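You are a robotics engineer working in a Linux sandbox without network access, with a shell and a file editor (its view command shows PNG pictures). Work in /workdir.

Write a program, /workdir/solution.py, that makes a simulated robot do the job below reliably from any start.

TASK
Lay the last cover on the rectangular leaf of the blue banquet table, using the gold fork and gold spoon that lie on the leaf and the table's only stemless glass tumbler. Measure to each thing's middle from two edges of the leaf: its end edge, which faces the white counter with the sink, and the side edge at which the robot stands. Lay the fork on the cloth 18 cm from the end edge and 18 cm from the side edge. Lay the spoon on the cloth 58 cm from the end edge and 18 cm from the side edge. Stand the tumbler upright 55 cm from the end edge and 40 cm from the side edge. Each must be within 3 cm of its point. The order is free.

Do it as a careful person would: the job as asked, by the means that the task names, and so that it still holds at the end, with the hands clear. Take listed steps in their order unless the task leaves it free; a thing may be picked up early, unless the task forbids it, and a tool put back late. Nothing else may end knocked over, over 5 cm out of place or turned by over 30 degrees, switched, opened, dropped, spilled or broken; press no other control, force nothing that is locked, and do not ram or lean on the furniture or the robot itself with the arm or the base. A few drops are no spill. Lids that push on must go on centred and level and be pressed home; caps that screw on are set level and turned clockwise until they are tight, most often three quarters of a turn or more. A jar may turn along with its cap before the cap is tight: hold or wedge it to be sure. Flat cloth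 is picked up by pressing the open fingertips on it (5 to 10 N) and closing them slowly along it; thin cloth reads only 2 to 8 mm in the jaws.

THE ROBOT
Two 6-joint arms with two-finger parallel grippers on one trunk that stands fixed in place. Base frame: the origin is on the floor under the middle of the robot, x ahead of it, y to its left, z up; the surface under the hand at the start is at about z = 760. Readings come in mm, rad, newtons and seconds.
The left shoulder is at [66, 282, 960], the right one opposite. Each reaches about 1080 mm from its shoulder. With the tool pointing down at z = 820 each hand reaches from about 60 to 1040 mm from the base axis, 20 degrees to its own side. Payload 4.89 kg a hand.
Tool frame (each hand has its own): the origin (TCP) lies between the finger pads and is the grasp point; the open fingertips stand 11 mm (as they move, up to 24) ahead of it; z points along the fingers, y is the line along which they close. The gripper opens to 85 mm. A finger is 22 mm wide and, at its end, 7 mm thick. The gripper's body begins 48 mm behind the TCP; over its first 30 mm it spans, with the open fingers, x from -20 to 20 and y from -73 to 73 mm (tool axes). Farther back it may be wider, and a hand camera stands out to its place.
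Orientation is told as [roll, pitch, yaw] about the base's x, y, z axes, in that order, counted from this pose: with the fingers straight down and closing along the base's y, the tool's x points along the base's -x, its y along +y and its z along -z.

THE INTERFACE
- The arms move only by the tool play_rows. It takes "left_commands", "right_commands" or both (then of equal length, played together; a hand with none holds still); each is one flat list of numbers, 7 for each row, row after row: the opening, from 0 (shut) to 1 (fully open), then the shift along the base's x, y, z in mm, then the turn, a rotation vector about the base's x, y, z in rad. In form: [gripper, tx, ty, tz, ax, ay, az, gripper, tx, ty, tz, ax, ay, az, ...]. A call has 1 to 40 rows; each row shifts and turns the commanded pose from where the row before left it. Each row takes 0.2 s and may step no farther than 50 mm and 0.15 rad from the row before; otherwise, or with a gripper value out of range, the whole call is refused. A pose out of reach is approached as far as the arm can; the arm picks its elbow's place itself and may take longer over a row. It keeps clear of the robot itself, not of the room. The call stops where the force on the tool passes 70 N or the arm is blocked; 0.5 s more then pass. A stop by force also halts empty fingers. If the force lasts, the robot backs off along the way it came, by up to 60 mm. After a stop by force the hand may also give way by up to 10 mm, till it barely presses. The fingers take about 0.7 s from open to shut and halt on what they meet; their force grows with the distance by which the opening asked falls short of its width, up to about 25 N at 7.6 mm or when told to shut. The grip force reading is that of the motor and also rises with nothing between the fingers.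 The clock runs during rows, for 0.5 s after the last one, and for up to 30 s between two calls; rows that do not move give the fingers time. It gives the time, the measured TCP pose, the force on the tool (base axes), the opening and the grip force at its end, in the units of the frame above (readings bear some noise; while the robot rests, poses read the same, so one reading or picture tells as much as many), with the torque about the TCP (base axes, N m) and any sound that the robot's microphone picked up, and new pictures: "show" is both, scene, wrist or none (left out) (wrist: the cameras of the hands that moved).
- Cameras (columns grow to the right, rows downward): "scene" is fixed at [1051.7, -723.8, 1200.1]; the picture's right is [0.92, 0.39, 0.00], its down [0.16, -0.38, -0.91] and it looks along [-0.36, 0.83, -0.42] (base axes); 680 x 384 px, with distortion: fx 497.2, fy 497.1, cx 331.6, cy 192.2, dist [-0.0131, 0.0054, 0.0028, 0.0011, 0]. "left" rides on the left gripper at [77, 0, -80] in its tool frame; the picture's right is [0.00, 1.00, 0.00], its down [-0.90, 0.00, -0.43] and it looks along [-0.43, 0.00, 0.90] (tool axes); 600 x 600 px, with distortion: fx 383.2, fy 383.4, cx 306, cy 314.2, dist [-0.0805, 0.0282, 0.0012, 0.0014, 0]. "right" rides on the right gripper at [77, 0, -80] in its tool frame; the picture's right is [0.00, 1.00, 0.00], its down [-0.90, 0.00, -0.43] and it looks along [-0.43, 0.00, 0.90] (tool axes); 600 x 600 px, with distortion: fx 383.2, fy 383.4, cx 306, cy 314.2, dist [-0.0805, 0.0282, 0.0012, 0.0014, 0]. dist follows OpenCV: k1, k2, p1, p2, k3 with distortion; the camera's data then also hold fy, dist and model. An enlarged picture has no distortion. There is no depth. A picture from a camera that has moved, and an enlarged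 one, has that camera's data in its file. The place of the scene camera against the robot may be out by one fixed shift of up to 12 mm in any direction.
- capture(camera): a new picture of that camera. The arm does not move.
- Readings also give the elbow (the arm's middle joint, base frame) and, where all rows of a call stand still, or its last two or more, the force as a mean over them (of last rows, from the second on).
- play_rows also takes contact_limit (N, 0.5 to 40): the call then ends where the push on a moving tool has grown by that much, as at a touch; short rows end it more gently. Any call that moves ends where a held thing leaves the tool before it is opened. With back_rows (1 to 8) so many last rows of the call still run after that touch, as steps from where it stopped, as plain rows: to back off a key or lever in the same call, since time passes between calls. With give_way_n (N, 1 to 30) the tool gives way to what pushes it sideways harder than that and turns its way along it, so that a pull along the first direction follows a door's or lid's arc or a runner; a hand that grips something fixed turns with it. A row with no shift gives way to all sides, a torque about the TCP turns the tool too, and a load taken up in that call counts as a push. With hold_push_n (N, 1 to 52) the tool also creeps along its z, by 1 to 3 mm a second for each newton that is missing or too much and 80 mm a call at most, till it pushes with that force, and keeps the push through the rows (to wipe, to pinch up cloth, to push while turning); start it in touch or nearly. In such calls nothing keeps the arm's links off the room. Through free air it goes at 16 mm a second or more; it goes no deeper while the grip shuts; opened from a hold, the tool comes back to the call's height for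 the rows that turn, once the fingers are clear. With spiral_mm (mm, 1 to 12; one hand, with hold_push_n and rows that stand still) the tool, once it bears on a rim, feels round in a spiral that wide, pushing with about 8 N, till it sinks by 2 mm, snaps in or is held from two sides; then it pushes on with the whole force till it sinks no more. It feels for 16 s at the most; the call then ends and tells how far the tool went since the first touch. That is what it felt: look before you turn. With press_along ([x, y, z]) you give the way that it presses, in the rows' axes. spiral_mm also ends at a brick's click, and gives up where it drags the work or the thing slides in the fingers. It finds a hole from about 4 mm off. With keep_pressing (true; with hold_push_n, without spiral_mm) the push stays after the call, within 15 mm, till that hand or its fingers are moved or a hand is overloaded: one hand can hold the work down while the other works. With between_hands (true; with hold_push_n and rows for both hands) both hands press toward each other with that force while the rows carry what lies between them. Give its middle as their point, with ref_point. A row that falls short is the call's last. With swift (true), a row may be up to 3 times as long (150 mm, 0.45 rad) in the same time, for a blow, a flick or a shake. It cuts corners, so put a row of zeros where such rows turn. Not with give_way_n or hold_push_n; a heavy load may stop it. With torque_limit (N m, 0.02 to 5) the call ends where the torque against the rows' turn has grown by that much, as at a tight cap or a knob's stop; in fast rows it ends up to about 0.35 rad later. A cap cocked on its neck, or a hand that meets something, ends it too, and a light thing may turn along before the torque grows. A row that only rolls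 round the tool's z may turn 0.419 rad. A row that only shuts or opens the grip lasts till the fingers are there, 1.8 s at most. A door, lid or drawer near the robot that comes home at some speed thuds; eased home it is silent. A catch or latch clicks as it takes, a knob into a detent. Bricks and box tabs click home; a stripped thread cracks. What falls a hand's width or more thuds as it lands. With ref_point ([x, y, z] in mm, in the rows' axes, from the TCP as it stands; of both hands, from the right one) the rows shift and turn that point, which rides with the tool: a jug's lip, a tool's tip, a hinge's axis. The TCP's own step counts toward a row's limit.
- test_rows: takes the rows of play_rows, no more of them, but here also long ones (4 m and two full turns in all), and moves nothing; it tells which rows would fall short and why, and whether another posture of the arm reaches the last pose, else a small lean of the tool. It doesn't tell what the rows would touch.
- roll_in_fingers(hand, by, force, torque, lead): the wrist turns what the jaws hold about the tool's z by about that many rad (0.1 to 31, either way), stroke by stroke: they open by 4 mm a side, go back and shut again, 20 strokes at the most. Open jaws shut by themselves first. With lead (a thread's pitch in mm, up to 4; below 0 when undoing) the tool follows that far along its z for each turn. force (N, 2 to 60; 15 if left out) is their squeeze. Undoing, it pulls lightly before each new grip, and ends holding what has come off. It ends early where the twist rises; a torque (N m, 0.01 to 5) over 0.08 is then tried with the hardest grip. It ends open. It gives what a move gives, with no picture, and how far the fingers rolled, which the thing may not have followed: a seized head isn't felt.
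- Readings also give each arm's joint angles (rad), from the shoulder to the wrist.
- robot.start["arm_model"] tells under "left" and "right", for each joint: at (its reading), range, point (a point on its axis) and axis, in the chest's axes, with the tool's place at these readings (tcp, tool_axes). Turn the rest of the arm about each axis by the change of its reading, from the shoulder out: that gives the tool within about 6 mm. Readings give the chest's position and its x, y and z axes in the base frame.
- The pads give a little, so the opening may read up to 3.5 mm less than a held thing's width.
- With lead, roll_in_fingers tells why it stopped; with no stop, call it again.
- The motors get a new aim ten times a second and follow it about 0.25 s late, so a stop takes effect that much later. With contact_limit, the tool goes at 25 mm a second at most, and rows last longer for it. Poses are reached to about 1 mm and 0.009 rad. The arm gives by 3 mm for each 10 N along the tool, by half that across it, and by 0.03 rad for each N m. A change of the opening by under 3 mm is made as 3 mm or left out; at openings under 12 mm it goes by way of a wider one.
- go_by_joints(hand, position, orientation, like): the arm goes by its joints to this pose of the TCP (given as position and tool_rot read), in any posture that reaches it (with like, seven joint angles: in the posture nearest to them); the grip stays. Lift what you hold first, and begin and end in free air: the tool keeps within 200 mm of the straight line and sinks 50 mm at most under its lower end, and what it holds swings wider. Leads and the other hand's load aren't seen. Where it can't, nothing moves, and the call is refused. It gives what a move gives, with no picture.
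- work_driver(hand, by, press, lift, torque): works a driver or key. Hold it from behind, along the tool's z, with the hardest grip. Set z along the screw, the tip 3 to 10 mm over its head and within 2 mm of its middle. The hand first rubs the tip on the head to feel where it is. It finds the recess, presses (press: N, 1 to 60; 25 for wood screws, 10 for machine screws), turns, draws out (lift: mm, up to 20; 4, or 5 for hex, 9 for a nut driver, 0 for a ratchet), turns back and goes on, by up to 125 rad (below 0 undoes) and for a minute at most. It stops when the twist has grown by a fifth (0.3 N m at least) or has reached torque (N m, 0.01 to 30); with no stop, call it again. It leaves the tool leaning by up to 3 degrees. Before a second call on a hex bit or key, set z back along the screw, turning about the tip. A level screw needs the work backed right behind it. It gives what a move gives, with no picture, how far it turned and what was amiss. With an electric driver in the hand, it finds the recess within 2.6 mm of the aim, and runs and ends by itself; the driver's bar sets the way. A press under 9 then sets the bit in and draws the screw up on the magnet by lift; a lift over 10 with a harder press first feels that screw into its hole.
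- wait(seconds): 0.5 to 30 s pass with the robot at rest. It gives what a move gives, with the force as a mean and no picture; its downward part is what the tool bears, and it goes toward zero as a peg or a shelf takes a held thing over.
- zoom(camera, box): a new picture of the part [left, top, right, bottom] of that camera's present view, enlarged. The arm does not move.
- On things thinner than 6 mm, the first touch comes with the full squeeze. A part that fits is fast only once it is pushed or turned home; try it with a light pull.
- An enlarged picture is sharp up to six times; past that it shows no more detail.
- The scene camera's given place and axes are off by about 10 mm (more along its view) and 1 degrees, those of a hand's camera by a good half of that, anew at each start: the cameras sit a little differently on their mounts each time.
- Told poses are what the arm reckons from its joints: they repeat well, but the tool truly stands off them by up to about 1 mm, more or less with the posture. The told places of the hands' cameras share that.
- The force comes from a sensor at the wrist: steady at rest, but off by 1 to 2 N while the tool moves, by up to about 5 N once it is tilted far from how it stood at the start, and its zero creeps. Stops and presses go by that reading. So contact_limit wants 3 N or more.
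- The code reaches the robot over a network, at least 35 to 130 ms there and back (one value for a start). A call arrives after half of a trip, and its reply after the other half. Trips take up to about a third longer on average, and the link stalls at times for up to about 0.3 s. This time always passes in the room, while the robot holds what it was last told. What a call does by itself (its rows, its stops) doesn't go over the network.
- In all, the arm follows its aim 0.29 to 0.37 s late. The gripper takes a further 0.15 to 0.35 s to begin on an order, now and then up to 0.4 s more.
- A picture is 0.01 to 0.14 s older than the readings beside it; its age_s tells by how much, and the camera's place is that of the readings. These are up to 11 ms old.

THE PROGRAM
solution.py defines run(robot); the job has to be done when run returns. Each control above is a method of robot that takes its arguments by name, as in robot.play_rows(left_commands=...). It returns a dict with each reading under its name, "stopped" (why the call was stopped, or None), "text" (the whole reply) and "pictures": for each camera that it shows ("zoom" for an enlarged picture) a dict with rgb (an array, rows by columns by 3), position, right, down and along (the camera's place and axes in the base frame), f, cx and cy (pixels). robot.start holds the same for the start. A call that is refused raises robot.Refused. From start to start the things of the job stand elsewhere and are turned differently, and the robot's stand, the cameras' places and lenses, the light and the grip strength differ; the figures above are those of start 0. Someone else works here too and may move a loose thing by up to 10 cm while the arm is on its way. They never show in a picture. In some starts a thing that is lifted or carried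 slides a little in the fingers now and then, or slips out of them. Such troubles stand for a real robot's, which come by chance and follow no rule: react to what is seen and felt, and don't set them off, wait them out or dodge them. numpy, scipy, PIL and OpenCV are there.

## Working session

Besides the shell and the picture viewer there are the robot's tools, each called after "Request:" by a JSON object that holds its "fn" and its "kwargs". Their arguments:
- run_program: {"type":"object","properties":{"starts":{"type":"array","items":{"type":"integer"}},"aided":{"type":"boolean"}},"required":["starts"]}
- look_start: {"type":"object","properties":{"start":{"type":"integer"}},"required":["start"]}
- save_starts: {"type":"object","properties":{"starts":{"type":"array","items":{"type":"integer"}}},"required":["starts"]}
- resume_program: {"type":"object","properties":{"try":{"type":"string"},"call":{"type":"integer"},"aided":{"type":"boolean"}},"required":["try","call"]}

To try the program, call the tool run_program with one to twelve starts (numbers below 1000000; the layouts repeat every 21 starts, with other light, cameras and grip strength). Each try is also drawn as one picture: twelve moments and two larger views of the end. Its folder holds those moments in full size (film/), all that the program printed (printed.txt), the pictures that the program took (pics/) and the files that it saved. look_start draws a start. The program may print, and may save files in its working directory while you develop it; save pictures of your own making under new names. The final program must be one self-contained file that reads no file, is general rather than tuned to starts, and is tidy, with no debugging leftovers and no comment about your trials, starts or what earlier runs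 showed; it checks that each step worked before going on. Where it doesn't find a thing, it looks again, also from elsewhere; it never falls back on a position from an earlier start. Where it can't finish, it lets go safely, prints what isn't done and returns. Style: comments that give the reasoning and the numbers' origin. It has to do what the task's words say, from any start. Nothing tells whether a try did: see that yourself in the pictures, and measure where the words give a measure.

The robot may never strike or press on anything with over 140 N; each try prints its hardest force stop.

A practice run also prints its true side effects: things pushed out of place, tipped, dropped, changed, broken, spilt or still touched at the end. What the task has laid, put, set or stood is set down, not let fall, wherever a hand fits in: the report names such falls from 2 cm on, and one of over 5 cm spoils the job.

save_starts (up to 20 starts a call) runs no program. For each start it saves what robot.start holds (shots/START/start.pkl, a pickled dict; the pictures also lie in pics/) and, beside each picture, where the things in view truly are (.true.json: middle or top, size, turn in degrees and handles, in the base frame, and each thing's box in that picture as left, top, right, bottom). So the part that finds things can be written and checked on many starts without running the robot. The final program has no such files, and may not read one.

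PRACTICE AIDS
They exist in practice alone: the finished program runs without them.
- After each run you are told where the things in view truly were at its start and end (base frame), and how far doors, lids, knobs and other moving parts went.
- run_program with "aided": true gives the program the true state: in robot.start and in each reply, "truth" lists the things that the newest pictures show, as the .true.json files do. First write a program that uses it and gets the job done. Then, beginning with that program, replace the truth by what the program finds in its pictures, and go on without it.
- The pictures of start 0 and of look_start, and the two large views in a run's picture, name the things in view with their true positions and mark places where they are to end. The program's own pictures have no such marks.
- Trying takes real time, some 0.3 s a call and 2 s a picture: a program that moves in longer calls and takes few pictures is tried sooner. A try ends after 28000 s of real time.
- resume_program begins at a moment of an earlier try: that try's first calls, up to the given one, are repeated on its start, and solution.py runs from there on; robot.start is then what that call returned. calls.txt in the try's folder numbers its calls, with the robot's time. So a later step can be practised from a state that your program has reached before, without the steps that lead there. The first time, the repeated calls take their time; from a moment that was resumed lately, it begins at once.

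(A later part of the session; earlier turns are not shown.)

Request:
{"fn": "run_program", "kwargs": {"starts": [6300,6301,6302,6303,6304,6305,6306,6307,6308,6309,6310,6311]}}

```text
start 6300: the program ran to its end; ended at 148 s after 55 calls; force stops 0; side effects: none; picture: runs/028_start6300/film.png
truly, at the start (base frame, mm): dinner fork middle [940.0, -6.0, 767.0], turned -90.0 degrees; square table leaf top [1200.0, 110.0, 760.0], turned -90.0 degrees; soup spoon middle [611.0, 143.0, 768.0], turned -90.0 degrees; water glass middle [859.0, -302.0, 802.0], turned -155.0 degrees; napkin ring middle [630.0, -506.0, 801.0], turned 79.0 degrees; charger plate middle [582.0, -497.0, 769.0], turned -90.0 degrees; napkin middle [506.0, -472.0, 769.0], its own corners [[611.0, -603.0, 773.0], [646.0, -410.0, 772.0], [393.0, -372.0, 665.0], [373.0, -490.0, 686.0]], 39% lying open
truly, at the end (base frame, mm): dinner fork middle [776.0, 284.0, 767.0], turned 0.0 degrees; square table leaf top [1200.0, 110.0, 760.0], turned -90.0 degrees; soup spoon middle [776.0, -116.0, 768.0], turned 0.0 degrees; water glass middle [997.0, -86.0, 802.0], turned -144.0 degrees; napkin ring middle [630.0, -506.0, 801.0], turned 79.0 degrees; napkin middle [506.0, -472.0, 769.0], its own corners [[611.0, -603.0, 773.0], [646.0, -410.0, 772.0], [393.0, -372.0, 665.0], [373.0, -490.0, 686.0]], 39% lying open; charger plate middle [582.0, -497.0, 769.0], turned -90.0 degrees; wine glass middle [630.0, -722.0, 862.0], turned -90.0 degrees
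Trying again: the fork no longer shows under the fingers.

start 6301: the program ran to its end; ended at 225 s after 93 calls; force stops 0; side effects: none; picture: runs/028_start6301/film.png
truly, at the start (base frame, mm): dinner fork middle [1071.0, 225.0, 767.0], turned -90.0 degrees; square table leaf top [1200.0, 160.0, 760.0], turned -90.0 degrees; soup spoon middle [735.0, 46.0, 768.0], turned -90.0 degrees; water glass middle [910.0, -264.0, 802.0], turned 53.0 degrees; napkin middle [506.0, -422.0, 769.0], its own corners [[611.0, -553.0, 773.0], [646.0, -360.0, 772.0], [393.0, -322.0, 665.0], [373.0, -440.0, 686.0]], 39% lying open; napkin ring middle [630.0, -456.0, 801.0], turned 79.0 degrees; charger plate middle [582.0, -447.0, 769.0], turned -90.0 degrees
truly, at the end (base frame, mm): dinner fork middle [777.0, 336.0, 767.0], turned 0.0 degrees; square table leaf top [1200.0, 160.0, 760.0], turned -90.0 degrees; soup spoon middle [776.0, -64.0, 768.0], turned 0.0 degrees; water glass middle [998.0, -34.0, 802.0], turned 69.0 degrees; napkin ring middle [630.0, -456.0, 801.0], turned 79.0 degrees; napkin middle [506.0, -422.0, 769.0], its own corners [[611.0, -553.0, 773.0], [646.0, -360.0, 772.0], [393.0, -322.0, 665.0], [373.0, -440.0, 686.0]], 39% lying open; wine glass middle [630.0, -672.0, 862.0], turned -90.0 degrees; charger plate middle [582.0, -447.0, 769.0], turned -90.0 degrees
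truly, parts that move: gas slider slides from 0 (shut) to 9 (open) mm: 0 at the start, 0 to 0 on the way, 0 at the end; igniter key slides from 0 (shut) to 5 (open) mm: -0 at the start, -0 to -0 on the way, -0 at the end
Trying again: the left hand was stopped: stopped in row 8 (left hand): the held thing left the tool; the commanded pose is now the measured one.
Trying again: the left hand was stopped: stopped in row 6 (left hand): the held thing left the tool; the commanded pose is now the measured one.
Trying again: the tumbler slid in the jaws.

start 6302: the program ran to its end; ended at 216 s after 82 calls; force stops 0; side effects: none; picture: runs/028_start6302/film.png
truly, at the start (base frame, mm): dinner fork middle [992.0, 14.0, 767.0], turned -90.0 degrees; square table leaf top [1200.0, 110.0, 760.0], turned -90.0 degrees; soup spoon middle [886.0, 56.0, 768.0], turned -90.0 degrees; water glass middle [954.0, -416.0, 802.0], turned -36.0 degrees; napkin ring middle [630.0, -506.0, 801.0], turned 79.0 degrees; napkin middle [506.0, -472.0, 769.0], its own corners [[611.0, -603.0, 773.0], [646.0, -410.0, 772.0], [393.0, -372.0, 665.0], [373.0, -490.0, 686.0]], 39% lying open; charger plate middle [582.0, -497.0, 769.0], turned -90.0 degrees
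truly, at the end (base frame, mm): dinner fork middle [776.0, 285.0, 767.0], turned 0.0 degrees; square table leaf top [1200.0, 110.0, 760.0], turned -90.0 degrees; soup spoon middle [782.0, -116.0, 768.0], turned 0.0 degrees; water glass middle [997.0, -85.0, 802.0], turned -7.0 degrees; napkin ring middle [630.0, -506.0, 801.0], turned 79.0 degrees; napkin middle [506.0, -472.0, 769.0], its own corners [[611.0, -603.0, 773.0], [646.0, -410.0, 772.0], [393.0, -372.0, 665.0], [373.0, -490.0, 686.0]], 39% lying open; charger plate middle [582.0, -497.0, 769.0], turned -90.0 degrees; wine glass middle [630.0, -722.0, 862.0], turned -90.0 degrees
truly, parts that move: gas slider slides from 0 (shut) to 9 (open) mm: 0 at the start, 0 to 0 on the way, 0 at the end; igniter key slides from 0 (shut) to 5 (open) mm: -0 at the start, -0 to -0 on the way, -0 at the end
Trying again: the left hand was stopped: stopped in row 33 (left hand): the held thing left the tool; the commanded pose is now the measured one.
Trying again: the fork no longer shows under the fingers.
Trying again: the left hand was stopped: stopped in row 4 (left hand): the held thing left the tool; the commanded pose is now the measured one.

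start 6303: the program ran to its end; ended at 207 s after 78 calls; force stops 0; side effects: none; picture: runs/028_start6303/film.png
truly, at the start (base frame, mm): dinner fork middle [1024.0, 221.0, 767.0], turned -90.0 degrees; square table leaf top [1200.0, 110.0, 760.0], turned -90.0 degrees; soup spoon middle [787.0, 31.0, 768.0], turned -90.0 degrees; water glass middle [952.0, -521.0, 802.0], turned -50.0 degrees; napkin ring middle [630.0, -506.0, 801.0], turned 79.0 degrees; napkin middle [506.0, -472.0, 769.0], its own corners [[611.0, -603.0, 773.0], [646.0, -410.0, 772.0], [393.0, -372.0, 665.0], [373.0, -490.0, 686.0]], 39% lying open; charger plate middle [582.0, -497.0, 769.0], turned -90.0 degrees
truly, at the end (base frame, mm): dinner fork middle [779.0, 284.0, 767.0], turned 0.0 degrees; square table leaf top [1200.0, 110.0, 760.0], turned -90.0 degrees; soup spoon middle [778.0, -114.0, 768.0], turned 1.0 degrees; water glass middle [997.0, -85.0, 802.0], turned 26.0 degrees; napkin ring middle [630.0, -506.0, 801.0], turned 79.0 degrees; napkin middle [506.0, -472.0, 769.0], its own corners [[611.0, -603.0, 773.0], [646.0, -410.0, 772.0], [393.0, -372.0, 665.0], [373.0, -490.0, 686.0]], 39% lying open; charger plate middle [582.0, -497.0, 769.0], turned -90.0 degrees; wine glass middle [630.0, -722.0, 862.0], turned -90.0 degrees
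truly, parts that move: gas slider slides from 0 (shut) to 9 (open) mm: 0 at the start, 0 to 0 on the way, 0 at the end; igniter key slides from 0 (shut) to 5 (open) mm: -0 at the start, -0 to -0 on the way, -0 at the end
Trying again: the spoon no longer shows under the fingers.
Trying again: the left hand was stopped: stopped in row 24 (left hand): the held thing left the tool; the commanded pose is now the measured one.

start 6304: the program ran to its end; ended at 176 s after 68 calls; force stops 0; side effects: none; picture: runs/028_start6304/film.png
truly, at the start (base frame, mm): dinner fork middle [817.0, -62.0, 767.0], turned -90.0 degrees; soup spoon middle [875.0, 72.0, 768.0], turned -90.0 degrees; water glass middle [989.0, -467.0, 802.0], turned 146.0 degrees; napkin ring middle [630.0, -406.0, 801.0], turned 79.0 degrees; charger plate middle [582.0, -397.0, 769.0], turned -90.0 degrees; napkin middle [506.0, -372.0, 769.0], its own corners [[611.0, -503.0, 773.0], [646.0, -310.0, 772.0], [393.0, -272.0, 665.0], [373.0, -390.0, 686.0]], 39% lying open; wine glass middle [630.0, -622.0, 862.0], turned -90.0 degrees
truly, at the end (base frame, mm): dinner fork middle [777.0, 385.0, 767.0], turned 0.0 degrees; square table leaf top [1200.0, 210.0, 760.0], turned -90.0 degrees; soup spoon middle [778.0, -16.0, 768.0], turned 0.0 degrees; water glass middle [997.0, 13.0, 802.0], turned -137.0 degrees; wine glass middle [630.0, -622.0, 862.0], turned -90.0 degrees; napkin ring middle [630.0, -406.0, 801.0], turned 79.0 degrees; napkin middle [506.0, -372.0, 769.0], its own corners [[611.0, -503.0, 773.0], [646.0, -310.0, 772.0], [393.0, -272.0, 665.0], [373.0, -390.0, 686.0]], 39% lying open; charger plate middle [582.0, -397.0, 769.0], turned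 -90.0 degrees
Trying again: the left hand was stopped: stopped in row 6 (left hand): the held thing left the tool; the commanded pose is now the measured one.

start 6305: the program ran to its end; ended at 136 s after 53 calls; force stops 0; side effects: none; picture: runs/028_start6305/film.png
truly, at the start (base frame, mm): dinner fork middle [895.0, 43.0, 767.0], turned -90.0 degrees; square table leaf top [1200.0, 160.0, 760.0], turned -90.0 degrees; soup spoon middle [600.0, 30.0, 768.0], turned -90.0 degrees; water glass middle [888.0, -360.0, 802.0], turned -65.0 degrees; napkin middle [506.0, -422.0, 769.0], its own corners [[611.0, -553.0, 773.0], [646.0, -360.0, 772.0], [393.0, -322.0, 665.0], [373.0, -440.0, 686.0]], 39% lying open; napkin ring middle [630.0, -456.0, 801.0], turned 79.0 degrees; charger plate middle [582.0, -447.0, 769.0], turned -90.0 degrees
truly, at the end (base frame, mm): dinner fork middle [777.0, 336.0, 767.0], turned 0.0 degrees; square table leaf top [1200.0, 160.0, 760.0], turned -90.0 degrees; soup spoon middle [777.0, -65.0, 768.0], turned 0.0 degrees; water glass middle [996.0, -37.0, 802.0], turned -27.0 degrees; napkin ring middle [630.0, -456.0, 801.0], turned 79.0 degrees; napkin middle [506.0, -422.0, 769.0], its own corners [[611.0, -553.0, 773.0], [646.0, -360.0, 772.0], [393.0, -322.0, 665.0], [373.0, -440.0, 686.0]], 39% lying open; wine glass middle [630.0, -672.0, 862.0], turned -90.0 degrees; charger plate middle [582.0, -447.0, 769.0], turned -90.0 degrees
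truly, parts that move: gas slider slides from 0 (shut) to 9 (open) mm: 0 at the start, 0 to 0 on the way, 0 at the end

start 6306: the program ran to its end; ended at 169 s after 67 calls; force stops 0; side effects: none; picture: runs/028_start6306/film.png
truly, at the start (base frame, mm): dinner fork middle [829.0, 212.0, 767.0], turned -90.0 degrees; square table leaf top [1200.0, 210.0, 760.0], turned -90.0 degrees; soup spoon middle [636.0, 4.0, 768.0], turned -90.0 degrees; water glass middle [953.0, -308.0, 802.0], turned 52.0 degrees; napkin middle [506.0, -372.0, 769.0], its own corners [[611.0, -503.0, 773.0], [646.0, -310.0, 772.0], [393.0, -272.0, 665.0], [373.0, -390.0, 686.0]], 39% lying open; napkin ring middle [630.0, -406.0, 801.0], turned 79.0 degrees; charger plate middle [582.0, -397.0, 769.0], turned -90.0 degrees
truly, at the end (base frame, mm): dinner fork middle [778.0, 384.0, 767.0], turned 0.0 degrees; square table leaf top [1200.0, 210.0, 760.0], turned -90.0 degrees; soup spoon middle [778.0, -15.0, 768.0], turned 0.0 degrees; water glass middle [996.0, 16.0, 802.0], turned 97.0 degrees; wine glass middle [630.0, -622.0, 862.0], turned -90.0 degrees; napkin ring middle [630.0, -406.0, 801.0], turned 79.0 degrees; napkin middle [506.0, -372.0, 769.0], its own corners [[611.0, -503.0, 773.0], [646.0, -310.0, 772.0], [393.0, -272.0, 665.0], [373.0, -390.0, 686.0]], 39% lying open; charger plate middle [582.0, -397.0, 769.0], turned -90.0 degrees
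Trying again: the spoon no longer shows under the fingers.
Trying again: the right hand was stopped: stopped in row 7 (right hand): the held thing left the tool; the commanded pose is now the measured one.

start 6307: the program ran to its end; ended at 148 s after 53 calls; force stops 0; side effects: none; picture: runs/028_start6307/film.png
truly, at the start (base frame, mm): dinner fork middle [708.0, -77.0, 767.0], turned 0.0 degrees; square table leaf top [690.0, 450.0, 760.0], turned 0.0 degrees; soup spoon middle [764.0, -25.0, 768.0], turned 0.0 degrees; water glass middle [1118.0, 464.0, 802.0], turned 165.0 degrees
truly, at the end (base frame, mm): dinner fork middle [514.0, 27.0, 767.0], turned 90.0 degrees; square table leaf top [690.0, 450.0, 760.0], turned 0.0 degrees; soup spoon middle [917.0, 32.0, 768.0], turned 90.0 degrees; water glass middle [883.0, 250.0, 802.0], turned 136.0 degrees; gas lighter middle [635.0, 756.0, 770.0], turned 0.0 degrees

start 6308: the program ran to its end; ended at 143 s after 53 calls; force stops 0; side effects: none; picture: runs/028_start6308/film.png
truly, at the start (base frame, mm): dinner fork middle [974.0, 111.0, 767.0], turned -90.0 degrees; square table leaf top [1200.0, 210.0, 760.0], turned -90.0 degrees; soup spoon middle [673.0, 14.0, 768.0], turned -90.0 degrees; water glass middle [990.0, -265.0, 802.0], turned 172.0 degrees; napkin middle [506.0, -372.0, 769.0], its own corners [[611.0, -503.0, 773.0], [646.0, -310.0, 772.0], [393.0, -272.0, 665.0], [373.0, -390.0, 686.0]], 39% lying open; napkin ring middle [630.0, -406.0, 801.0], turned 79.0 degrees; charger plate middle [582.0, -397.0, 769.0], turned -90.0 degrees
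truly, at the end (base frame, mm): dinner fork middle [775.0, 388.0, 767.0], turned 0.0 degrees; square table leaf top [1200.0, 210.0, 760.0], turned -90.0 degrees; soup spoon middle [780.0, -14.0, 768.0], turned 0.0 degrees; water glass middle [1000.0, 16.0, 802.0], turned -158.0 degrees; wine glass middle [630.0, -622.0, 862.0], turned -90.0 degrees; napkin ring middle [630.0, -406.0, 801.0], turned 79.0 degrees; napkin middle [506.0, -372.0, 769.0], its own corners [[611.0, -503.0, 773.0], [646.0, -310.0, 772.0], [393.0, -272.0, 665.0], [373.0, -390.0, 686.0]], 39% lying open; charger plate middle [582.0, -397.0, 769.0], turned -90.0 degrees
truly, parts that move: gas slider slides from 0 (shut) to 9 (open) mm: 0 at the start, 0 to 0 on the way, 0 at the end; igniter key slides from 0 (shut) to 5 (open) mm: -0 at the start, -0 to -0 on the way, -0 at the end

start 6309: the program ran to its end; ended at 176 s after 71 calls; force stops 0; side effects: none; picture: runs/028_start6309/film.png
truly, at the start (base frame, mm): dinner fork middle [833.0, 188.0, 767.0], turned -90.0 degrees; soup spoon middle [626.0, -130.0, 768.0], turned -90.0 degrees; water glass middle [909.0, -381.0, 802.0], turned 141.0 degrees; napkin ring middle [630.0, -456.0, 801.0], turned 79.0 degrees; charger plate middle [582.0, -447.0, 769.0], turned -90.0 degrees; napkin middle [506.0, -422.0, 769.0], its own corners [[611.0, -553.0, 773.0], [646.0, -360.0, 772.0], [393.0, -322.0, 665.0], [373.0, -440.0, 686.0]], 39% lying open
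truly, at the end (base frame, mm): dinner fork middle [776.0, 335.0, 767.0], turned 0.0 degrees; square table leaf top [1200.0, 160.0, 760.0], turned -90.0 degrees; soup spoon middle [780.0, -64.0, 768.0], turned 0.0 degrees; water glass middle [999.0, -35.0, 802.0], turned -171.0 degrees; napkin ring middle [630.0, -456.0, 801.0], turned 79.0 degrees; napkin middle [506.0, -422.0, 769.0], its own corners [[611.0, -553.0, 773.0], [646.0, -360.0, 772.0], [393.0, -322.0, 665.0], [373.0, -440.0, 686.0]], 39% lying open; wine glass middle [630.0, -672.0, 862.0], turned -90.0 degrees; charger plate middle [582.0, -447.0, 769.0], turned -90.0 degrees
truly, parts that move: gas slider slides from 0 (shut) to 9 (open) mm: 0 at the start, 0 to 0 on the way, 0 at the end
Trying again: the spoon slid in the jaws.
Trying again: the right hand was stopped: stopped in row 9 (right hand): the held thing left the tool; the commanded pose is now the measured one.

start 6310: the program ran to its end; ended at 143 s after 55 calls; force stops 0; side effects: none; picture: runs/028_start6310/film.png
truly, at the start (base frame, mm): dinner fork middle [781.0, 126.0, 767.0], turned -90.0 degrees; soup spoon middle [693.0, 37.0, 768.0], turned -90.0 degrees; water glass middle [922.0, -342.0, 802.0], turned -149.0 degrees; napkin middle [506.0, -372.0, 769.0], its own corners [[611.0, -503.0, 773.0], [646.0, -310.0, 772.0], [393.0, -272.0, 665.0], [373.0, -390.0, 686.0]], 39% lying open; napkin ring middle [630.0, -406.0, 801.0], turned 79.0 degrees; charger plate middle [582.0, -397.0, 769.0], turned -90.0 degrees
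truly, at the end (base frame, mm): dinner fork middle [776.0, 386.0, 767.0], turned 1.0 degrees; square table leaf top [1200.0, 210.0, 760.0], turned -90.0 degrees; soup spoon middle [777.0, -15.0, 768.0], turned 0.0 degrees; water glass middle [997.0, 15.0, 802.0], turned -89.0 degrees; wine glass middle [630.0, -622.0, 862.0], turned -90.0 degrees; napkin ring middle [630.0, -406.0, 801.0], turned 79.0 degrees; napkin middle [506.0, -372.0, 769.0], its own corners [[611.0, -503.0, 773.0], [646.0, -310.0, 772.0], [393.0, -272.0, 665.0], [373.0, -390.0, 686.0]], 39% lying open; charger plate middle [582.0, -397.0, 769.0], turned -90.0 degrees

start 6311: the program ran to its end; ended at 150 s after 57 calls; force stops 0; side effects: none; picture: runs/028_start6311/film.png
truly, at the start (base frame, mm): dinner fork middle [928.0, 304.0, 767.0], turned -90.0 degrees; square table leaf top [1200.0, 210.0, 760.0], turned -90.0 degrees; soup spoon middle [888.0, -41.0, 768.0], turned -90.0 degrees; water glass middle [999.0, -458.0, 802.0], turned 143.0 degrees; napkin ring middle [630.0, -406.0, 801.0], turned 79.0 degrees; napkin middle [506.0, -372.0, 769.0], its own corners [[611.0, -503.0, 773.0], [646.0, -310.0, 772.0], [393.0, -272.0, 665.0], [373.0, -390.0, 686.0]], 39% lying open; charger plate middle [582.0, -397.0, 769.0], turned -90.0 degrees
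truly, at the end (base frame, mm): dinner fork middle [777.0, 386.0, 767.0], turned 0.0 degrees; square table leaf top [1200.0, 210.0, 760.0], turned -90.0 degrees; soup spoon middle [777.0, -16.0, 768.0], turned 0.0 degrees; water glass middle [998.0, 15.0, 802.0], turned -140.0 degrees; wine glass middle [630.0, -622.0, 862.0], turned -90.0 degrees; napkin ring middle [630.0, -406.0, 801.0], turned 79.0 degrees; napkin middle [506.0, -372.0, 769.0], its own corners [[611.0, -503.0, 773.0], [646.0, -310.0, 772.0], [393.0, -272.0, 665.0], [373.0, -390.0, 686.0]], 39% lying open; charger plate middle [582.0, -397.0, 769.0], turned -90.0 degrees
```

Request:
{"fn": "run_program", "kwargs": {"starts": [6312,6313,6314,6315,6316,6317,6318,6319,6320,8416,8407,8402]}}

```text
start 6312: the program ran to its end; ended at 188 s after 77 calls; force stops 0; side effects: none; picture: runs/029_start6312/film.png
truly, at the start (base frame, mm): dinner fork middle [971.0, 3.0, 767.0], turned -90.0 degrees; square table leaf top [1200.0, 160.0, 760.0], turned -90.0 degrees; soup spoon middle [684.0, 37.0, 768.0], turned -90.0 degrees; water glass middle [965.0, -351.0, 802.0], turned 135.0 degrees; napkin middle [506.0, -422.0, 769.0], its own corners [[611.0, -553.0, 773.0], [646.0, -360.0, 772.0], [393.0, -322.0, 665.0], [373.0, -440.0, 686.0]], 39% lying open; napkin ring middle [630.0, -456.0, 801.0], turned 79.0 degrees; charger plate middle [582.0, -447.0, 769.0], turned -90.0 degrees
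truly, at the end (base frame, mm): dinner fork middle [775.0, 335.0, 767.0], turned 0.0 degrees; square table leaf top [1200.0, 160.0, 760.0], turned -90.0 degrees; soup spoon middle [777.0, -65.0, 768.0], turned 0.0 degrees; water glass middle [997.0, -34.0, 802.0], turned 154.0 degrees; napkin ring middle [630.0, -456.0, 801.0], turned 79.0 degrees; napkin middle [506.0, -422.0, 769.0], its own corners [[611.0, -553.0, 773.0], [646.0, -360.0, 772.0], [393.0, -322.0, 665.0], [373.0, -440.0, 686.0]], 39% lying open; wine glass middle [630.0, -672.0, 862.0], turned -90.0 degrees; charger plate middle [582.0, -447.0, 769.0], turned -90.0 degrees
truly, parts that move: gas slider slides from 0 (shut) to 9 (open) mm: 0 at the start, 0 to 0 on the way, 0 at the end; igniter key slides from 0 (shut) to 5 (open) mm: -0 at the start, -0 to -0 on the way, -0 at the end
Trying again: the left hand was stopped: stopped in row 4 (left hand): the held thing left the tool; the commanded pose is now the measured one.
Trying again: the tumbler slid in the jaws.

start 6313: the program ran to its end; ended at 149 s after 56 calls; force stops 0; side effects: none; picture: runs/029_start6313/film.png
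truly, at the start (base frame, mm): dinner fork middle [613.0, 251.0, 767.0], turned 0.0 degrees; square table leaf top [690.0, 450.0, 760.0], turned 0.0 degrees; soup spoon middle [854.0, 94.0, 768.0], turned 0.0 degrees; water glass middle [1083.0, 446.0, 802.0], turned 17.0 degrees; gas slider middle [635.0, 688.0, 785.0], slid to 0.0 (shut 0.0, open 9.0); gas lighter middle [635.0, 764.0, 770.0], turned 0.0 degrees; igniter key middle [635.0, 736.0, 785.0], slid to -0.0 (shut 0.0, open 5.0)
truly, at the end (base frame, mm): dinner fork middle [517.0, 26.0, 767.0], turned 89.0 degrees; square table leaf top [690.0, 450.0, 760.0], turned 0.0 degrees; soup spoon middle [917.0, 23.0, 768.0], turned 90.0 degrees; water glass middle [886.0, 245.0, 802.0], turned -26.0 degrees; gas slider middle [635.0, 688.0, 785.0], slid to 0.0 (shut 0.0, open 9.0); gas lighter middle [635.0, 764.0, 770.0], turned 0.0 degrees; igniter key middle [635.0, 736.0, 785.0], slid to -0.0 (shut 0.0, open 5.0)
truly, parts that move: gas slider slides from 0 (shut) to 9 (open) mm: 0 at the start, 0 to 0 on the way, 0 at the end; igniter key slides from 0 (shut) to 5 (open) mm: -0 at the start, -0 to -0 on the way, -0 at the end
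Trying again: the fork no longer shows under the fingers.

start 6314: the program ran to its end; ended at 264 s after 110 calls; force stops 0; side effects: none; picture: runs/029_start6314/film.png
truly, at the start (base frame, mm): dinner fork middle [706.0, -131.0, 767.0], turned -90.0 degrees; soup spoon middle [648.0, 114.0, 768.0], turned -90.0 degrees; water glass middle [985.0, -524.0, 802.0], turned 76.0 degrees; napkin ring middle [630.0, -506.0, 801.0], turned 79.0 degrees; napkin middle [506.0, -472.0, 769.0], its own corners [[611.0, -603.0, 773.0], [646.0, -410.0, 772.0], [393.0, -372.0, 665.0], [373.0, -490.0, 686.0]], 39% lying open; charger plate middle [582.0, -497.0, 769.0], turned -90.0 degrees; wine glass middle [630.0, -722.0, 862.0], turned -90.0 degrees
truly, at the end (base frame, mm): dinner fork middle [783.0, 287.0, 767.0], turned 0.0 degrees; square table leaf top [1200.0, 110.0, 760.0], turned -90.0 degrees; soup spoon middle [778.0, -113.0, 768.0], turned 0.0 degrees; water glass middle [998.0, -82.0, 802.0], turned 154.0 degrees; napkin ring middle [630.0, -506.0, 801.0], turned 79.0 degrees; napkin middle [506.0, -472.0, 769.0], its own corners [[611.0, -603.0, 773.0], [646.0, -410.0, 772.0], [393.0, -372.0, 665.0], [373.0, -490.0, 686.0]], 39% lying open; charger plate middle [582.0, -497.0, 769.0], turned -90.0 degrees; wine glass middle [630.0, -722.0, 862.0], turned -90.0 degrees
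Trying again: the fork no longer shows under the fingers.
Trying again: the left hand was stopped: stopped in row 25 (left hand): the held thing left the tool; the commanded pose is now the measured one.
Trying again: the left hand was stopped: stopped in row 1 (left hand): the held thing left the tool; the commanded pose is now the measured one.
Trying again: the left hand was stopped: stopped in row 7 (left hand): the held thing left the tool; the commanded pose is now the measured one.
Trying again: the left hand was stopped: stopped in row 4 (left hand): the held thing left the tool; the commanded pose is now the measured one.
Trying again: the right hand was stopped: stopped in row 7 (right hand): the held thing left the tool; the commanded pose is now the measured one.

start 6315: the program ran to its end; ended at 156 s after 58 calls; force stops 0; side effects: none; picture: runs/029_start6315/film.png
truly, at the start (base frame, mm): dinner fork middle [700.0, 237.0, 767.0], turned -90.0 degrees; square table leaf top [1200.0, 160.0, 760.0], turned -90.0 degrees; soup spoon middle [639.0, 206.0, 768.0], turned -90.0 degrees; water glass middle [842.0, -340.0, 802.0], turned 49.0 degrees; napkin ring middle [630.0, -456.0, 801.0], turned 79.0 degrees; charger plate middle [582.0, -447.0, 769.0], turned -90.0 degrees; napkin middle [506.0, -422.0, 769.0], its own corners [[611.0, -553.0, 773.0], [646.0, -360.0, 772.0], [393.0, -322.0, 665.0], [373.0, -440.0, 686.0]], 39% lying open
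truly, at the end (base frame, mm): dinner fork middle [778.0, 336.0, 767.0], turned 0.0 degrees; square table leaf top [1200.0, 160.0, 760.0], turned -90.0 degrees; soup spoon middle [778.0, -66.0, 768.0], turned 1.0 degrees; water glass middle [999.0, -36.0, 802.0], turned 75.0 degrees; napkin ring middle [630.0, -456.0, 801.0], turned 79.0 degrees; napkin middle [506.0, -422.0, 769.0], its own corners [[611.0, -553.0, 773.0], [646.0, -360.0, 772.0], [393.0, -322.0, 665.0], [373.0, -440.0, 686.0]], 39% lying open; wine glass middle [630.0, -672.0, 862.0], turned -90.0 degrees; charger plate middle [582.0, -447.0, 769.0], turned -90.0 degrees
Trying again: the fork no longer shows under the fingers.

start 6316: the program ran to its end; ended at 234 s after 78 calls; force stops 0; side effects: none; picture: runs/029_start6316/film.png
truly, at the start (base frame, mm): dinner fork middle [970.0, -89.0, 767.0], turned -90.0 degrees; square table leaf top [1200.0, 160.0, 760.0], turned -90.0 degrees; soup spoon middle [884.0, 23.0, 768.0], turned -90.0 degrees; water glass middle [1093.0, -330.0, 802.0], turned 59.0 degrees; napkin middle [506.0, -422.0, 769.0], its own corners [[611.0, -553.0, 773.0], [646.0, -360.0, 772.0], [393.0, -322.0, 665.0], [373.0, -440.0, 686.0]], 39% lying open; napkin ring middle [630.0, -456.0, 801.0], turned 79.0 degrees; charger plate middle [582.0, -447.0, 769.0], turned -90.0 degrees
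truly, at the end (base frame, mm): dinner fork middle [777.0, 335.0, 767.0], turned 0.0 degrees; square table leaf top [1200.0, 160.0, 760.0], turned -90.0 degrees; soup spoon middle [776.0, -66.0, 768.0], turned 0.0 degrees; water glass middle [997.0, -33.0, 802.0], turned 82.0 degrees; napkin ring middle [630.0, -456.0, 801.0], turned 79.0 degrees; napkin middle [506.0, -422.0, 769.0], its own corners [[611.0, -553.0, 773.0], [646.0, -360.0, 772.0], [393.0, -322.0, 665.0], [373.0, -440.0, 686.0]], 39% lying open; charger plate middle [582.0, -447.0, 769.0], turned -90.0 degrees; wine glass middle [630.0, -672.0, 862.0], turned -90.0 degrees
Trying again: the fork no longer shows under the fingers.

start 6317: the program ran to its end; ended at 195 s after 76 calls; force stops 0; side effects: none; picture: runs/029_start6317/film.png
truly, at the start (base frame, mm): dinner fork middle [826.0, 146.0, 767.0], turned -90.0 degrees; soup spoon middle [939.0, 75.0, 768.0], turned -90.0 degrees; water glass middle [934.0, -485.0, 802.0], turned -79.0 degrees; napkin middle [506.0, -372.0, 769.0], its own corners [[611.0, -503.0, 773.0], [646.0, -310.0, 772.0], [393.0, -272.0, 665.0], [373.0, -390.0, 686.0]], 39% lying open; napkin ring middle [630.0, -406.0, 801.0], turned 79.0 degrees; charger plate middle [582.0, -397.0, 769.0], turned -90.0 degrees
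truly, at the end (base frame, mm): dinner fork middle [778.0, 384.0, 767.0], turned 0.0 degrees; square table leaf top [1200.0, 210.0, 760.0], turned -90.0 degrees; soup spoon middle [778.0, -15.0, 768.0], turned 0.0 degrees; water glass middle [995.0, 10.0, 802.0], turned -1.0 degrees; wine glass middle [630.0, -622.0, 862.0], turned -90.0 degrees; napkin ring middle [630.0, -406.0, 801.0], turned 79.0 degrees; napkin middle [506.0, -372.0, 769.0], its own corners [[611.0, -503.0, 773.0], [646.0, -310.0, 772.0], [393.0, -272.0, 665.0], [373.0, -390.0, 686.0]], 39% lying open; charger plate middle [582.0, -397.0, 769.0], turned -90.0 degrees
truly, parts that move: gas slider slides from 0 (shut) to 9 (open) mm: 0 at the start, 0 to 0 on the way, 0 at the end; igniter key slides from 0 (shut) to 5 (open) mm: -0 at the start, -0 to -0 on the way, -0 at the end
Trying again: the spoon no longer shows under the fingers.

start 6318: the program ran to its end; ended at 152 s after 61 calls; force stops 0; side effects: none; picture: runs/029_start6318/film.png
truly, at the start (base frame, mm): dinner fork middle [973.0, 260.0, 767.0], turned -90.0 degrees; square table leaf top [1200.0, 160.0, 760.0], turned -90.0 degrees; soup spoon middle [615.0, 67.0, 768.0], turned -90.0 degrees; water glass middle [915.0, -342.0, 802.0], turned 134.0 degrees; napkin ring middle [630.0, -456.0, 801.0], turned 79.0 degrees; charger plate middle [582.0, -447.0, 769.0], turned -90.0 degrees; napkin middle [506.0, -422.0, 769.0], its own corners [[611.0, -553.0, 773.0], [646.0, -360.0, 772.0], [393.0, -322.0, 665.0], [373.0, -440.0, 686.0]], 39% lying open
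truly, at the end (base frame, mm): dinner fork middle [777.0, 336.0, 767.0], turned 0.0 degrees; square table leaf top [1200.0, 160.0, 760.0], turned -90.0 degrees; soup spoon middle [777.0, -66.0, 768.0], turned 0.0 degrees; water glass middle [997.0, -35.0, 802.0], turned 161.0 degrees; napkin ring middle [630.0, -456.0, 801.0], turned 79.0 degrees; napkin middle [506.0, -422.0, 769.0], its own corners [[611.0, -553.0, 773.0], [646.0, -360.0, 772.0], [393.0, -322.0, 665.0], [373.0, -440.0, 686.0]], 39% lying open; wine glass middle [630.0, -672.0, 862.0], turned -90.0 degrees; charger plate middle [582.0, -447.0, 769.0], turned -90.0 degrees
truly, parts that move: gas slider slides from 0 (shut) to 9 (open) mm: 0 at the start, 0 to 0 on the way, 0 at the end; igniter key slides from 0 (shut) to 5 (open) mm: -0 at the start, -0 to -0 on the way, -0 at the end
Trying again: the left hand was stopped: stopped in row 12 (left hand): the held thing left the tool; the commanded pose is now the measured one.

start 6319: the program ran to its end; ended at 154 s after 59 calls; force stops 0; side effects: none; picture: runs/029_start6319/film.png
truly, at the start (base frame, mm): dinner fork middle [799.0, 120.0, 767.0], turned -90.0 degrees; square table leaf top [1200.0, 110.0, 760.0], turned -90.0 degrees; soup spoon middle [623.0, -45.0, 768.0], turned -90.0 degrees; water glass middle [885.0, -469.0, 802.0], turned -149.0 degrees; napkin ring middle [630.0, -506.0, 801.0], turned 79.0 degrees; charger plate middle [582.0, -497.0, 769.0], turned -90.0 degrees; napkin middle [506.0, -472.0, 769.0], its own corners [[611.0, -603.0, 773.0], [646.0, -410.0, 772.0], [393.0, -372.0, 665.0], [373.0, -490.0, 686.0]], 39% lying open
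truly, at the end (base frame, mm): dinner fork middle [779.0, 285.0, 767.0], turned 0.0 degrees; square table leaf top [1200.0, 110.0, 760.0], turned -90.0 degrees; soup spoon middle [777.0, -114.0, 768.0], turned 0.0 degrees; water glass middle [997.0, -84.0, 802.0], turned -86.0 degrees; napkin ring middle [630.0, -506.0, 801.0], turned 79.0 degrees; napkin middle [506.0, -472.0, 769.0], its own corners [[611.0, -603.0, 773.0], [646.0, -410.0, 772.0], [393.0, -372.0, 665.0], [373.0, -490.0, 686.0]], 39% lying open; charger plate middle [582.0, -497.0, 769.0], turned -90.0 degrees; wine glass middle [630.0, -722.0, 862.0], turned -90.0 degrees
Trying again: the spoon no longer shows under the fingers.

start 6320: the program ran to its end; ended at 166 s after 63 calls; force stops 0; side effects: none; picture: runs/029_start6320/film.png
truly, at the start (base frame, mm): dinner fork middle [805.0, 64.0, 767.0], turned -90.0 degrees; square table leaf top [1200.0, 210.0, 760.0], turned -90.0 degrees; soup spoon middle [629.0, 217.0, 768.0], turned -90.0 degrees; water glass middle [1106.0, -321.0, 802.0], turned 152.0 degrees; napkin ring middle [630.0, -406.0, 801.0], turned 79.0 degrees; charger plate middle [582.0, -397.0, 769.0], turned -90.0 degrees; napkin middle [506.0, -372.0, 769.0], its own corners [[611.0, -503.0, 773.0], [646.0, -310.0, 772.0], [393.0, -272.0, 665.0], [373.0, -390.0, 686.0]], 39% lying open; wine glass middle [630.0, -622.0, 862.0], turned -90.0 degrees
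truly, at the end (base frame, mm): dinner fork middle [777.0, 385.0, 767.0], turned 0.0 degrees; square table leaf top [1200.0, 210.0, 760.0], turned -90.0 degrees; soup spoon middle [778.0, -15.0, 768.0], turned 0.0 degrees; water glass middle [996.0, 14.0, 802.0], turned -173.0 degrees; wine glass middle [630.0, -622.0, 862.0], turned -90.0 degrees; napkin ring middle [630.0, -406.0, 801.0], turned 79.0 degrees; napkin middle [506.0, -372.0, 769.0], its own corners [[611.0, -503.0, 773.0], [646.0, -310.0, 772.0], [393.0, -272.0, 665.0], [373.0, -390.0, 686.0]], 39% lying open; charger plate middle [582.0, -397.0, 769.0], turned -90.0 degrees
Trying again: the left hand was stopped: stopped in row 8 (left hand): the held thing left the tool; the commanded pose is now the measured one.

start 8416: the program ran to its end; ended at 231 s after 77 calls; force stops 0; side effects: none; picture: runs/029_start8416/film.png
truly, at the start (base frame, mm): dinner fork middle [970.0, -89.0, 767.0], turned -90.0 degrees; soup spoon middle [884.0, 23.0, 768.0], turned -90.0 degrees; water glass middle [1093.0, -330.0, 802.0], turned 59.0 degrees; napkin middle [506.0, -422.0, 769.0], its own corners [[611.0, -553.0, 773.0], [646.0, -360.0, 772.0], [393.0, -322.0, 665.0], [373.0, -440.0, 686.0]], 39% lying open; napkin ring middle [630.0, -456.0, 801.0], turned 79.0 degrees; charger plate middle [582.0, -447.0, 769.0], turned -90.0 degrees
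truly, at the end (base frame, mm): dinner fork middle [776.0, 335.0, 767.0], turned 0.0 degrees; square table leaf top [1200.0, 160.0, 760.0], turned -90.0 degrees; soup spoon middle [779.0, -63.0, 768.0], turned 0.0 degrees; water glass middle [994.0, -36.0, 802.0], turned 91.0 degrees; napkin ring middle [630.0, -456.0, 801.0], turned 79.0 degrees; napkin middle [506.0, -422.0, 769.0], its own corners [[611.0, -553.0, 773.0], [646.0, -360.0, 772.0], [393.0, -322.0, 665.0], [373.0, -440.0, 686.0]], 39% lying open; wine glass middle [630.0, -672.0, 862.0], turned -90.0 degrees; charger plate middle [582.0, -447.0, 769.0], turned -90.0 degrees
Trying again: the fork no longer shows under the fingers.

start 8407: the program ran to its end; ended at 148 s after 53 calls; force stops 0; side effects: none; picture: runs/029_start8407/film.png
truly, at the start (base frame, mm): dinner fork middle [708.0, -77.0, 767.0], turned 0.0 degrees; square table leaf top [690.0, 450.0, 760.0], turned 0.0 degrees; soup spoon middle [764.0, -25.0, 768.0], turned 0.0 degrees; water glass middle [1118.0, 464.0, 802.0], turned 165.0 degrees; gas slider middle [635.0, 680.0, 785.0], slid to 0.0 (shut 0.0, open 9.0); gas lighter middle [635.0, 756.0, 770.0], turned 0.0 degrees; salt shaker middle [785.0, 659.0, 804.0], turned 0.0 degrees; igniter key middle [635.0, 728.0, 785.0], slid to -0.0 (shut 0.0, open 5.0)
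truly, at the end (base frame, mm): dinner fork middle [512.0, 28.0, 767.0], turned 90.0 degrees; square table leaf top [690.0, 450.0, 760.0], turned 0.0 degrees; soup spoon middle [915.0, 32.0, 768.0], turned 90.0 degrees; water glass middle [883.0, 248.0, 802.0], turned 141.0 degrees; gas lighter middle [635.0, 756.0, 770.0], turned 0.0 degrees; igniter key middle [635.0, 728.0, 785.0], slid to -0.0 (shut 0.0, open 5.0)
truly, parts that move: gas slider slides from 0 (shut) to 9 (open) mm: 0 at the start, 0 to 0 on the way, 0 at the end; igniter key slides from 0 (shut) to 5 (open) mm: -0 at the start, -0 to -0 on the way, -0 at the end

start 8402: the program ran to its end; ended at 196 s after 70 calls; force stops 0; side effects: none; picture: runs/029_start8402/film.png
truly, at the start (base frame, mm): dinner fork middle [992.0, 14.0, 767.0], turned -90.0 degrees; soup spoon middle [886.0, 56.0, 768.0], turned -90.0 degrees; water glass middle [954.0, -416.0, 802.0], turned -36.0 degrees; napkin middle [506.0, -472.0, 769.0], its own corners [[611.0, -603.0, 773.0], [646.0, -410.0, 772.0], [393.0, -372.0, 665.0], [373.0, -490.0, 686.0]], 39% lying open; napkin ring middle [630.0, -506.0, 801.0], turned 79.0 degrees; charger plate middle [582.0, -497.0, 769.0], turned -90.0 degrees
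truly, at the end (base frame, mm): dinner fork middle [777.0, 286.0, 767.0], turned 0.0 degrees; square table leaf top [1200.0, 110.0, 760.0], turned -90.0 degrees; soup spoon middle [778.0, -113.0, 768.0], turned 0.0 degrees; water glass middle [998.0, -86.0, 802.0], turned -7.0 degrees; napkin ring middle [630.0, -506.0, 801.0], turned 79.0 degrees; napkin middle [506.0, -472.0, 769.0], its own corners [[611.0, -603.0, 773.0], [646.0, -410.0, 772.0], [393.0, -372.0, 665.0], [373.0, -490.0, 686.0]], 39% lying open; charger plate middle [582.0, -497.0, 769.0], turned -90.0 degrees; wine glass middle [630.0, -722.0, 862.0], turned -90.0 degrees
truly, parts that move: gas slider slides from 0 (shut) to 9 (open) mm: 0 at the start, 0 to 0 on the way, 0 at the end; igniter key slides from 0 (shut) to 5 (open) mm: -0 at the start, -0 to -0 on the way, -0 at the end
Trying again: the fork no longer shows under the fingers.
```

View /workdir/runs/028_start6301/film.png

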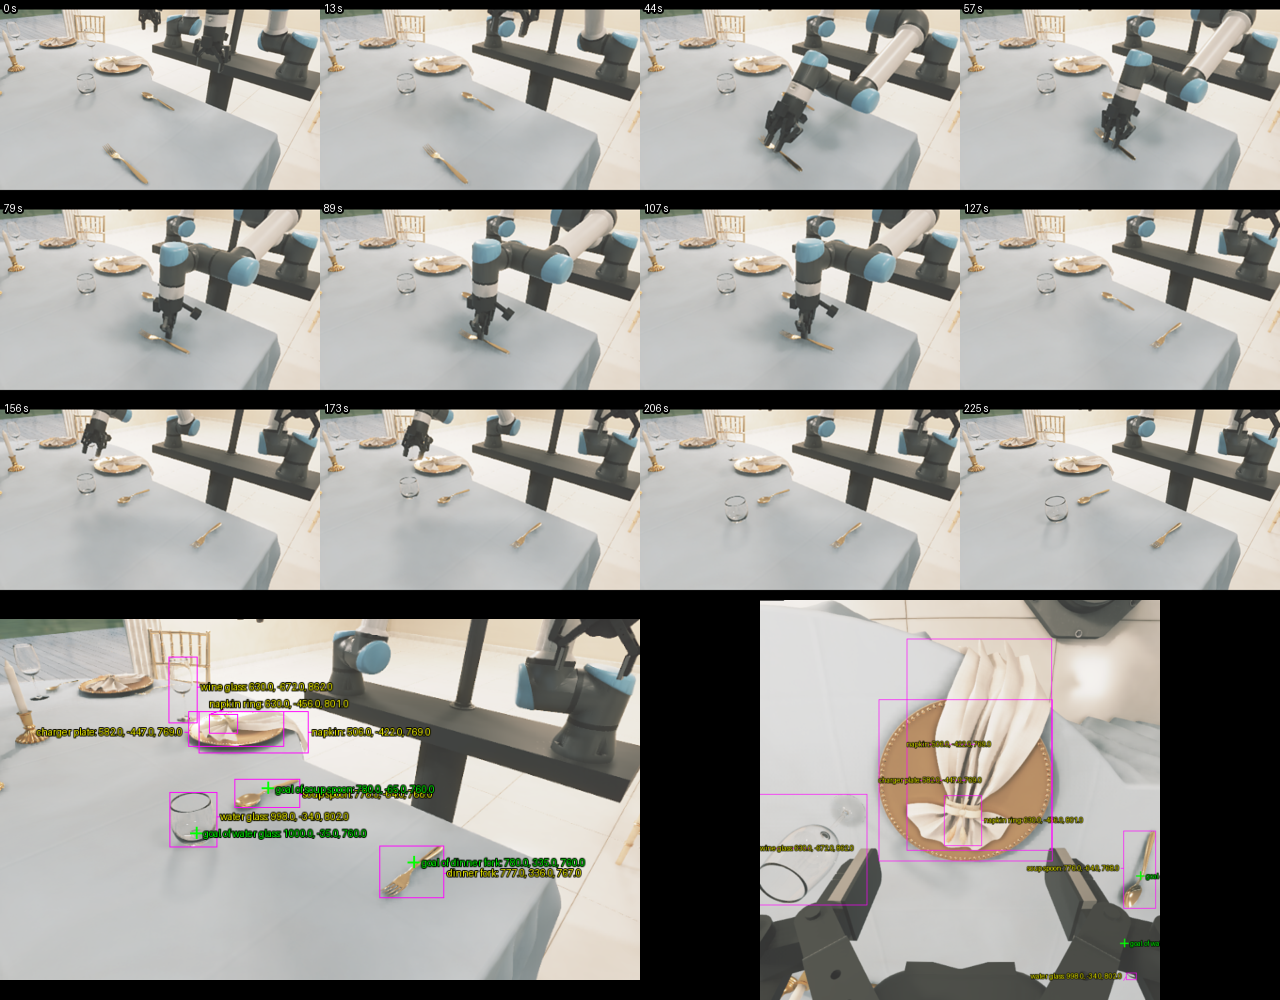

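```bash
cd /workdir && sed -n 1,200p runs/029_start6314/calls.txt | cut -c1-170 | sed -n '14,112p'
```

```text
14 50.4 s play_rows
15 54.8 s play_rows
16 57.6 s play_rows
17 59.6 s play_rows
18 61.1 s play_rows
19 62.5 s play_rows
20 68.0 s play_rows
21 69.5 s play_rows
22 70.9 s play_rows
23 72.7 s play_rows
24 75.4 s play_rows
25 79.1 s play_rows
26 81.2 s play_rows
27 82.8 s play_rows
28 84.3 s play_rows
29 85.0 s play_rows
30 86.6 s play_rows
31 88.0 s play_rows
32 89.9 s play_rows
33 92.8 s play_rows
34 96.1 s play_rows
35 98.2 s play_rows
36 99.6 s play_rows
37 101.1 s play_rows
38 102.8 s play_rows
39 104.2 s play_rows
40 105.7 s play_rows
41 107.5 s play_rows
42 110.1 s play_rows
43 113.2 s play_rows
44 115.2 s play_rows
45 116.9 s play_rows
46 118.3 s play_rows
47 119.9 s play_rows
48 121.4 s play_rows
49 123.2 s play_rows
50 125.8 s play_rows
51 128.8 s play_rows
52 130.8 s play_rows
53 132.3 s play_rows
54 133.7 s play_rows
55 137.6 s play_rows
56 139.0 s play_rows
57 140.4 s play_rows
58 141.8 s play_rows
59 143.9 s play_rows
60 147.9 s play_rows
61 152.4 s play_rows
62 155.2 s play_rows
63 157.3 s play_rows
64 158.9 s play_rows
65 160.3 s play_rows
66 162.2 s play_rows
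67 163.7 s play_rows
68 165.1 s play_rows
69 166.6 s play_rows
70 172.5 s play_rows
71 175.3 s play_rows
72 179.7 s play_rows
73 184.0 s play_rows
74 186.8 s play_rows
75 188.9 s play_rows
76 190.5 s play_rows
77 192.0 s play_rows
78 196.8 s play_rows
79 198.3 s play_rows
80 199.7 s play_rows
81 201.2 s play_rows
82 202.6 s play_rows
83 207.9 s play_rows
84 210.7 s play_rows
85 213.0 s play_rows
86 215.2 s play_rows
87 216.7 s play_rows
88 217.9 s play_rows
89 219.4 s play_rows
90 220.8 s play_rows
91 222.2 s play_rows
92 223.7 s play_rows
93 225.1 s play_rows
94 226.6 s play_rows
95 228.0 s play_rows
96 229.4 s play_rows
97 230.9 s play_rows
98 232.3 s play_rows
99 233.8 s play_rows
100 235.0 s play_rows
101 236.4 s play_rows
102 237.8 s play_rows
103 239.5 s play_rows
104 240.9 s play_rows
105 246.1 s play_rows
106 248.5 s play_rows
107 252.9 s play_rows
108 255.9 s play_rows
109 259.4 s play_rows
110 264.3 s play_rows
```

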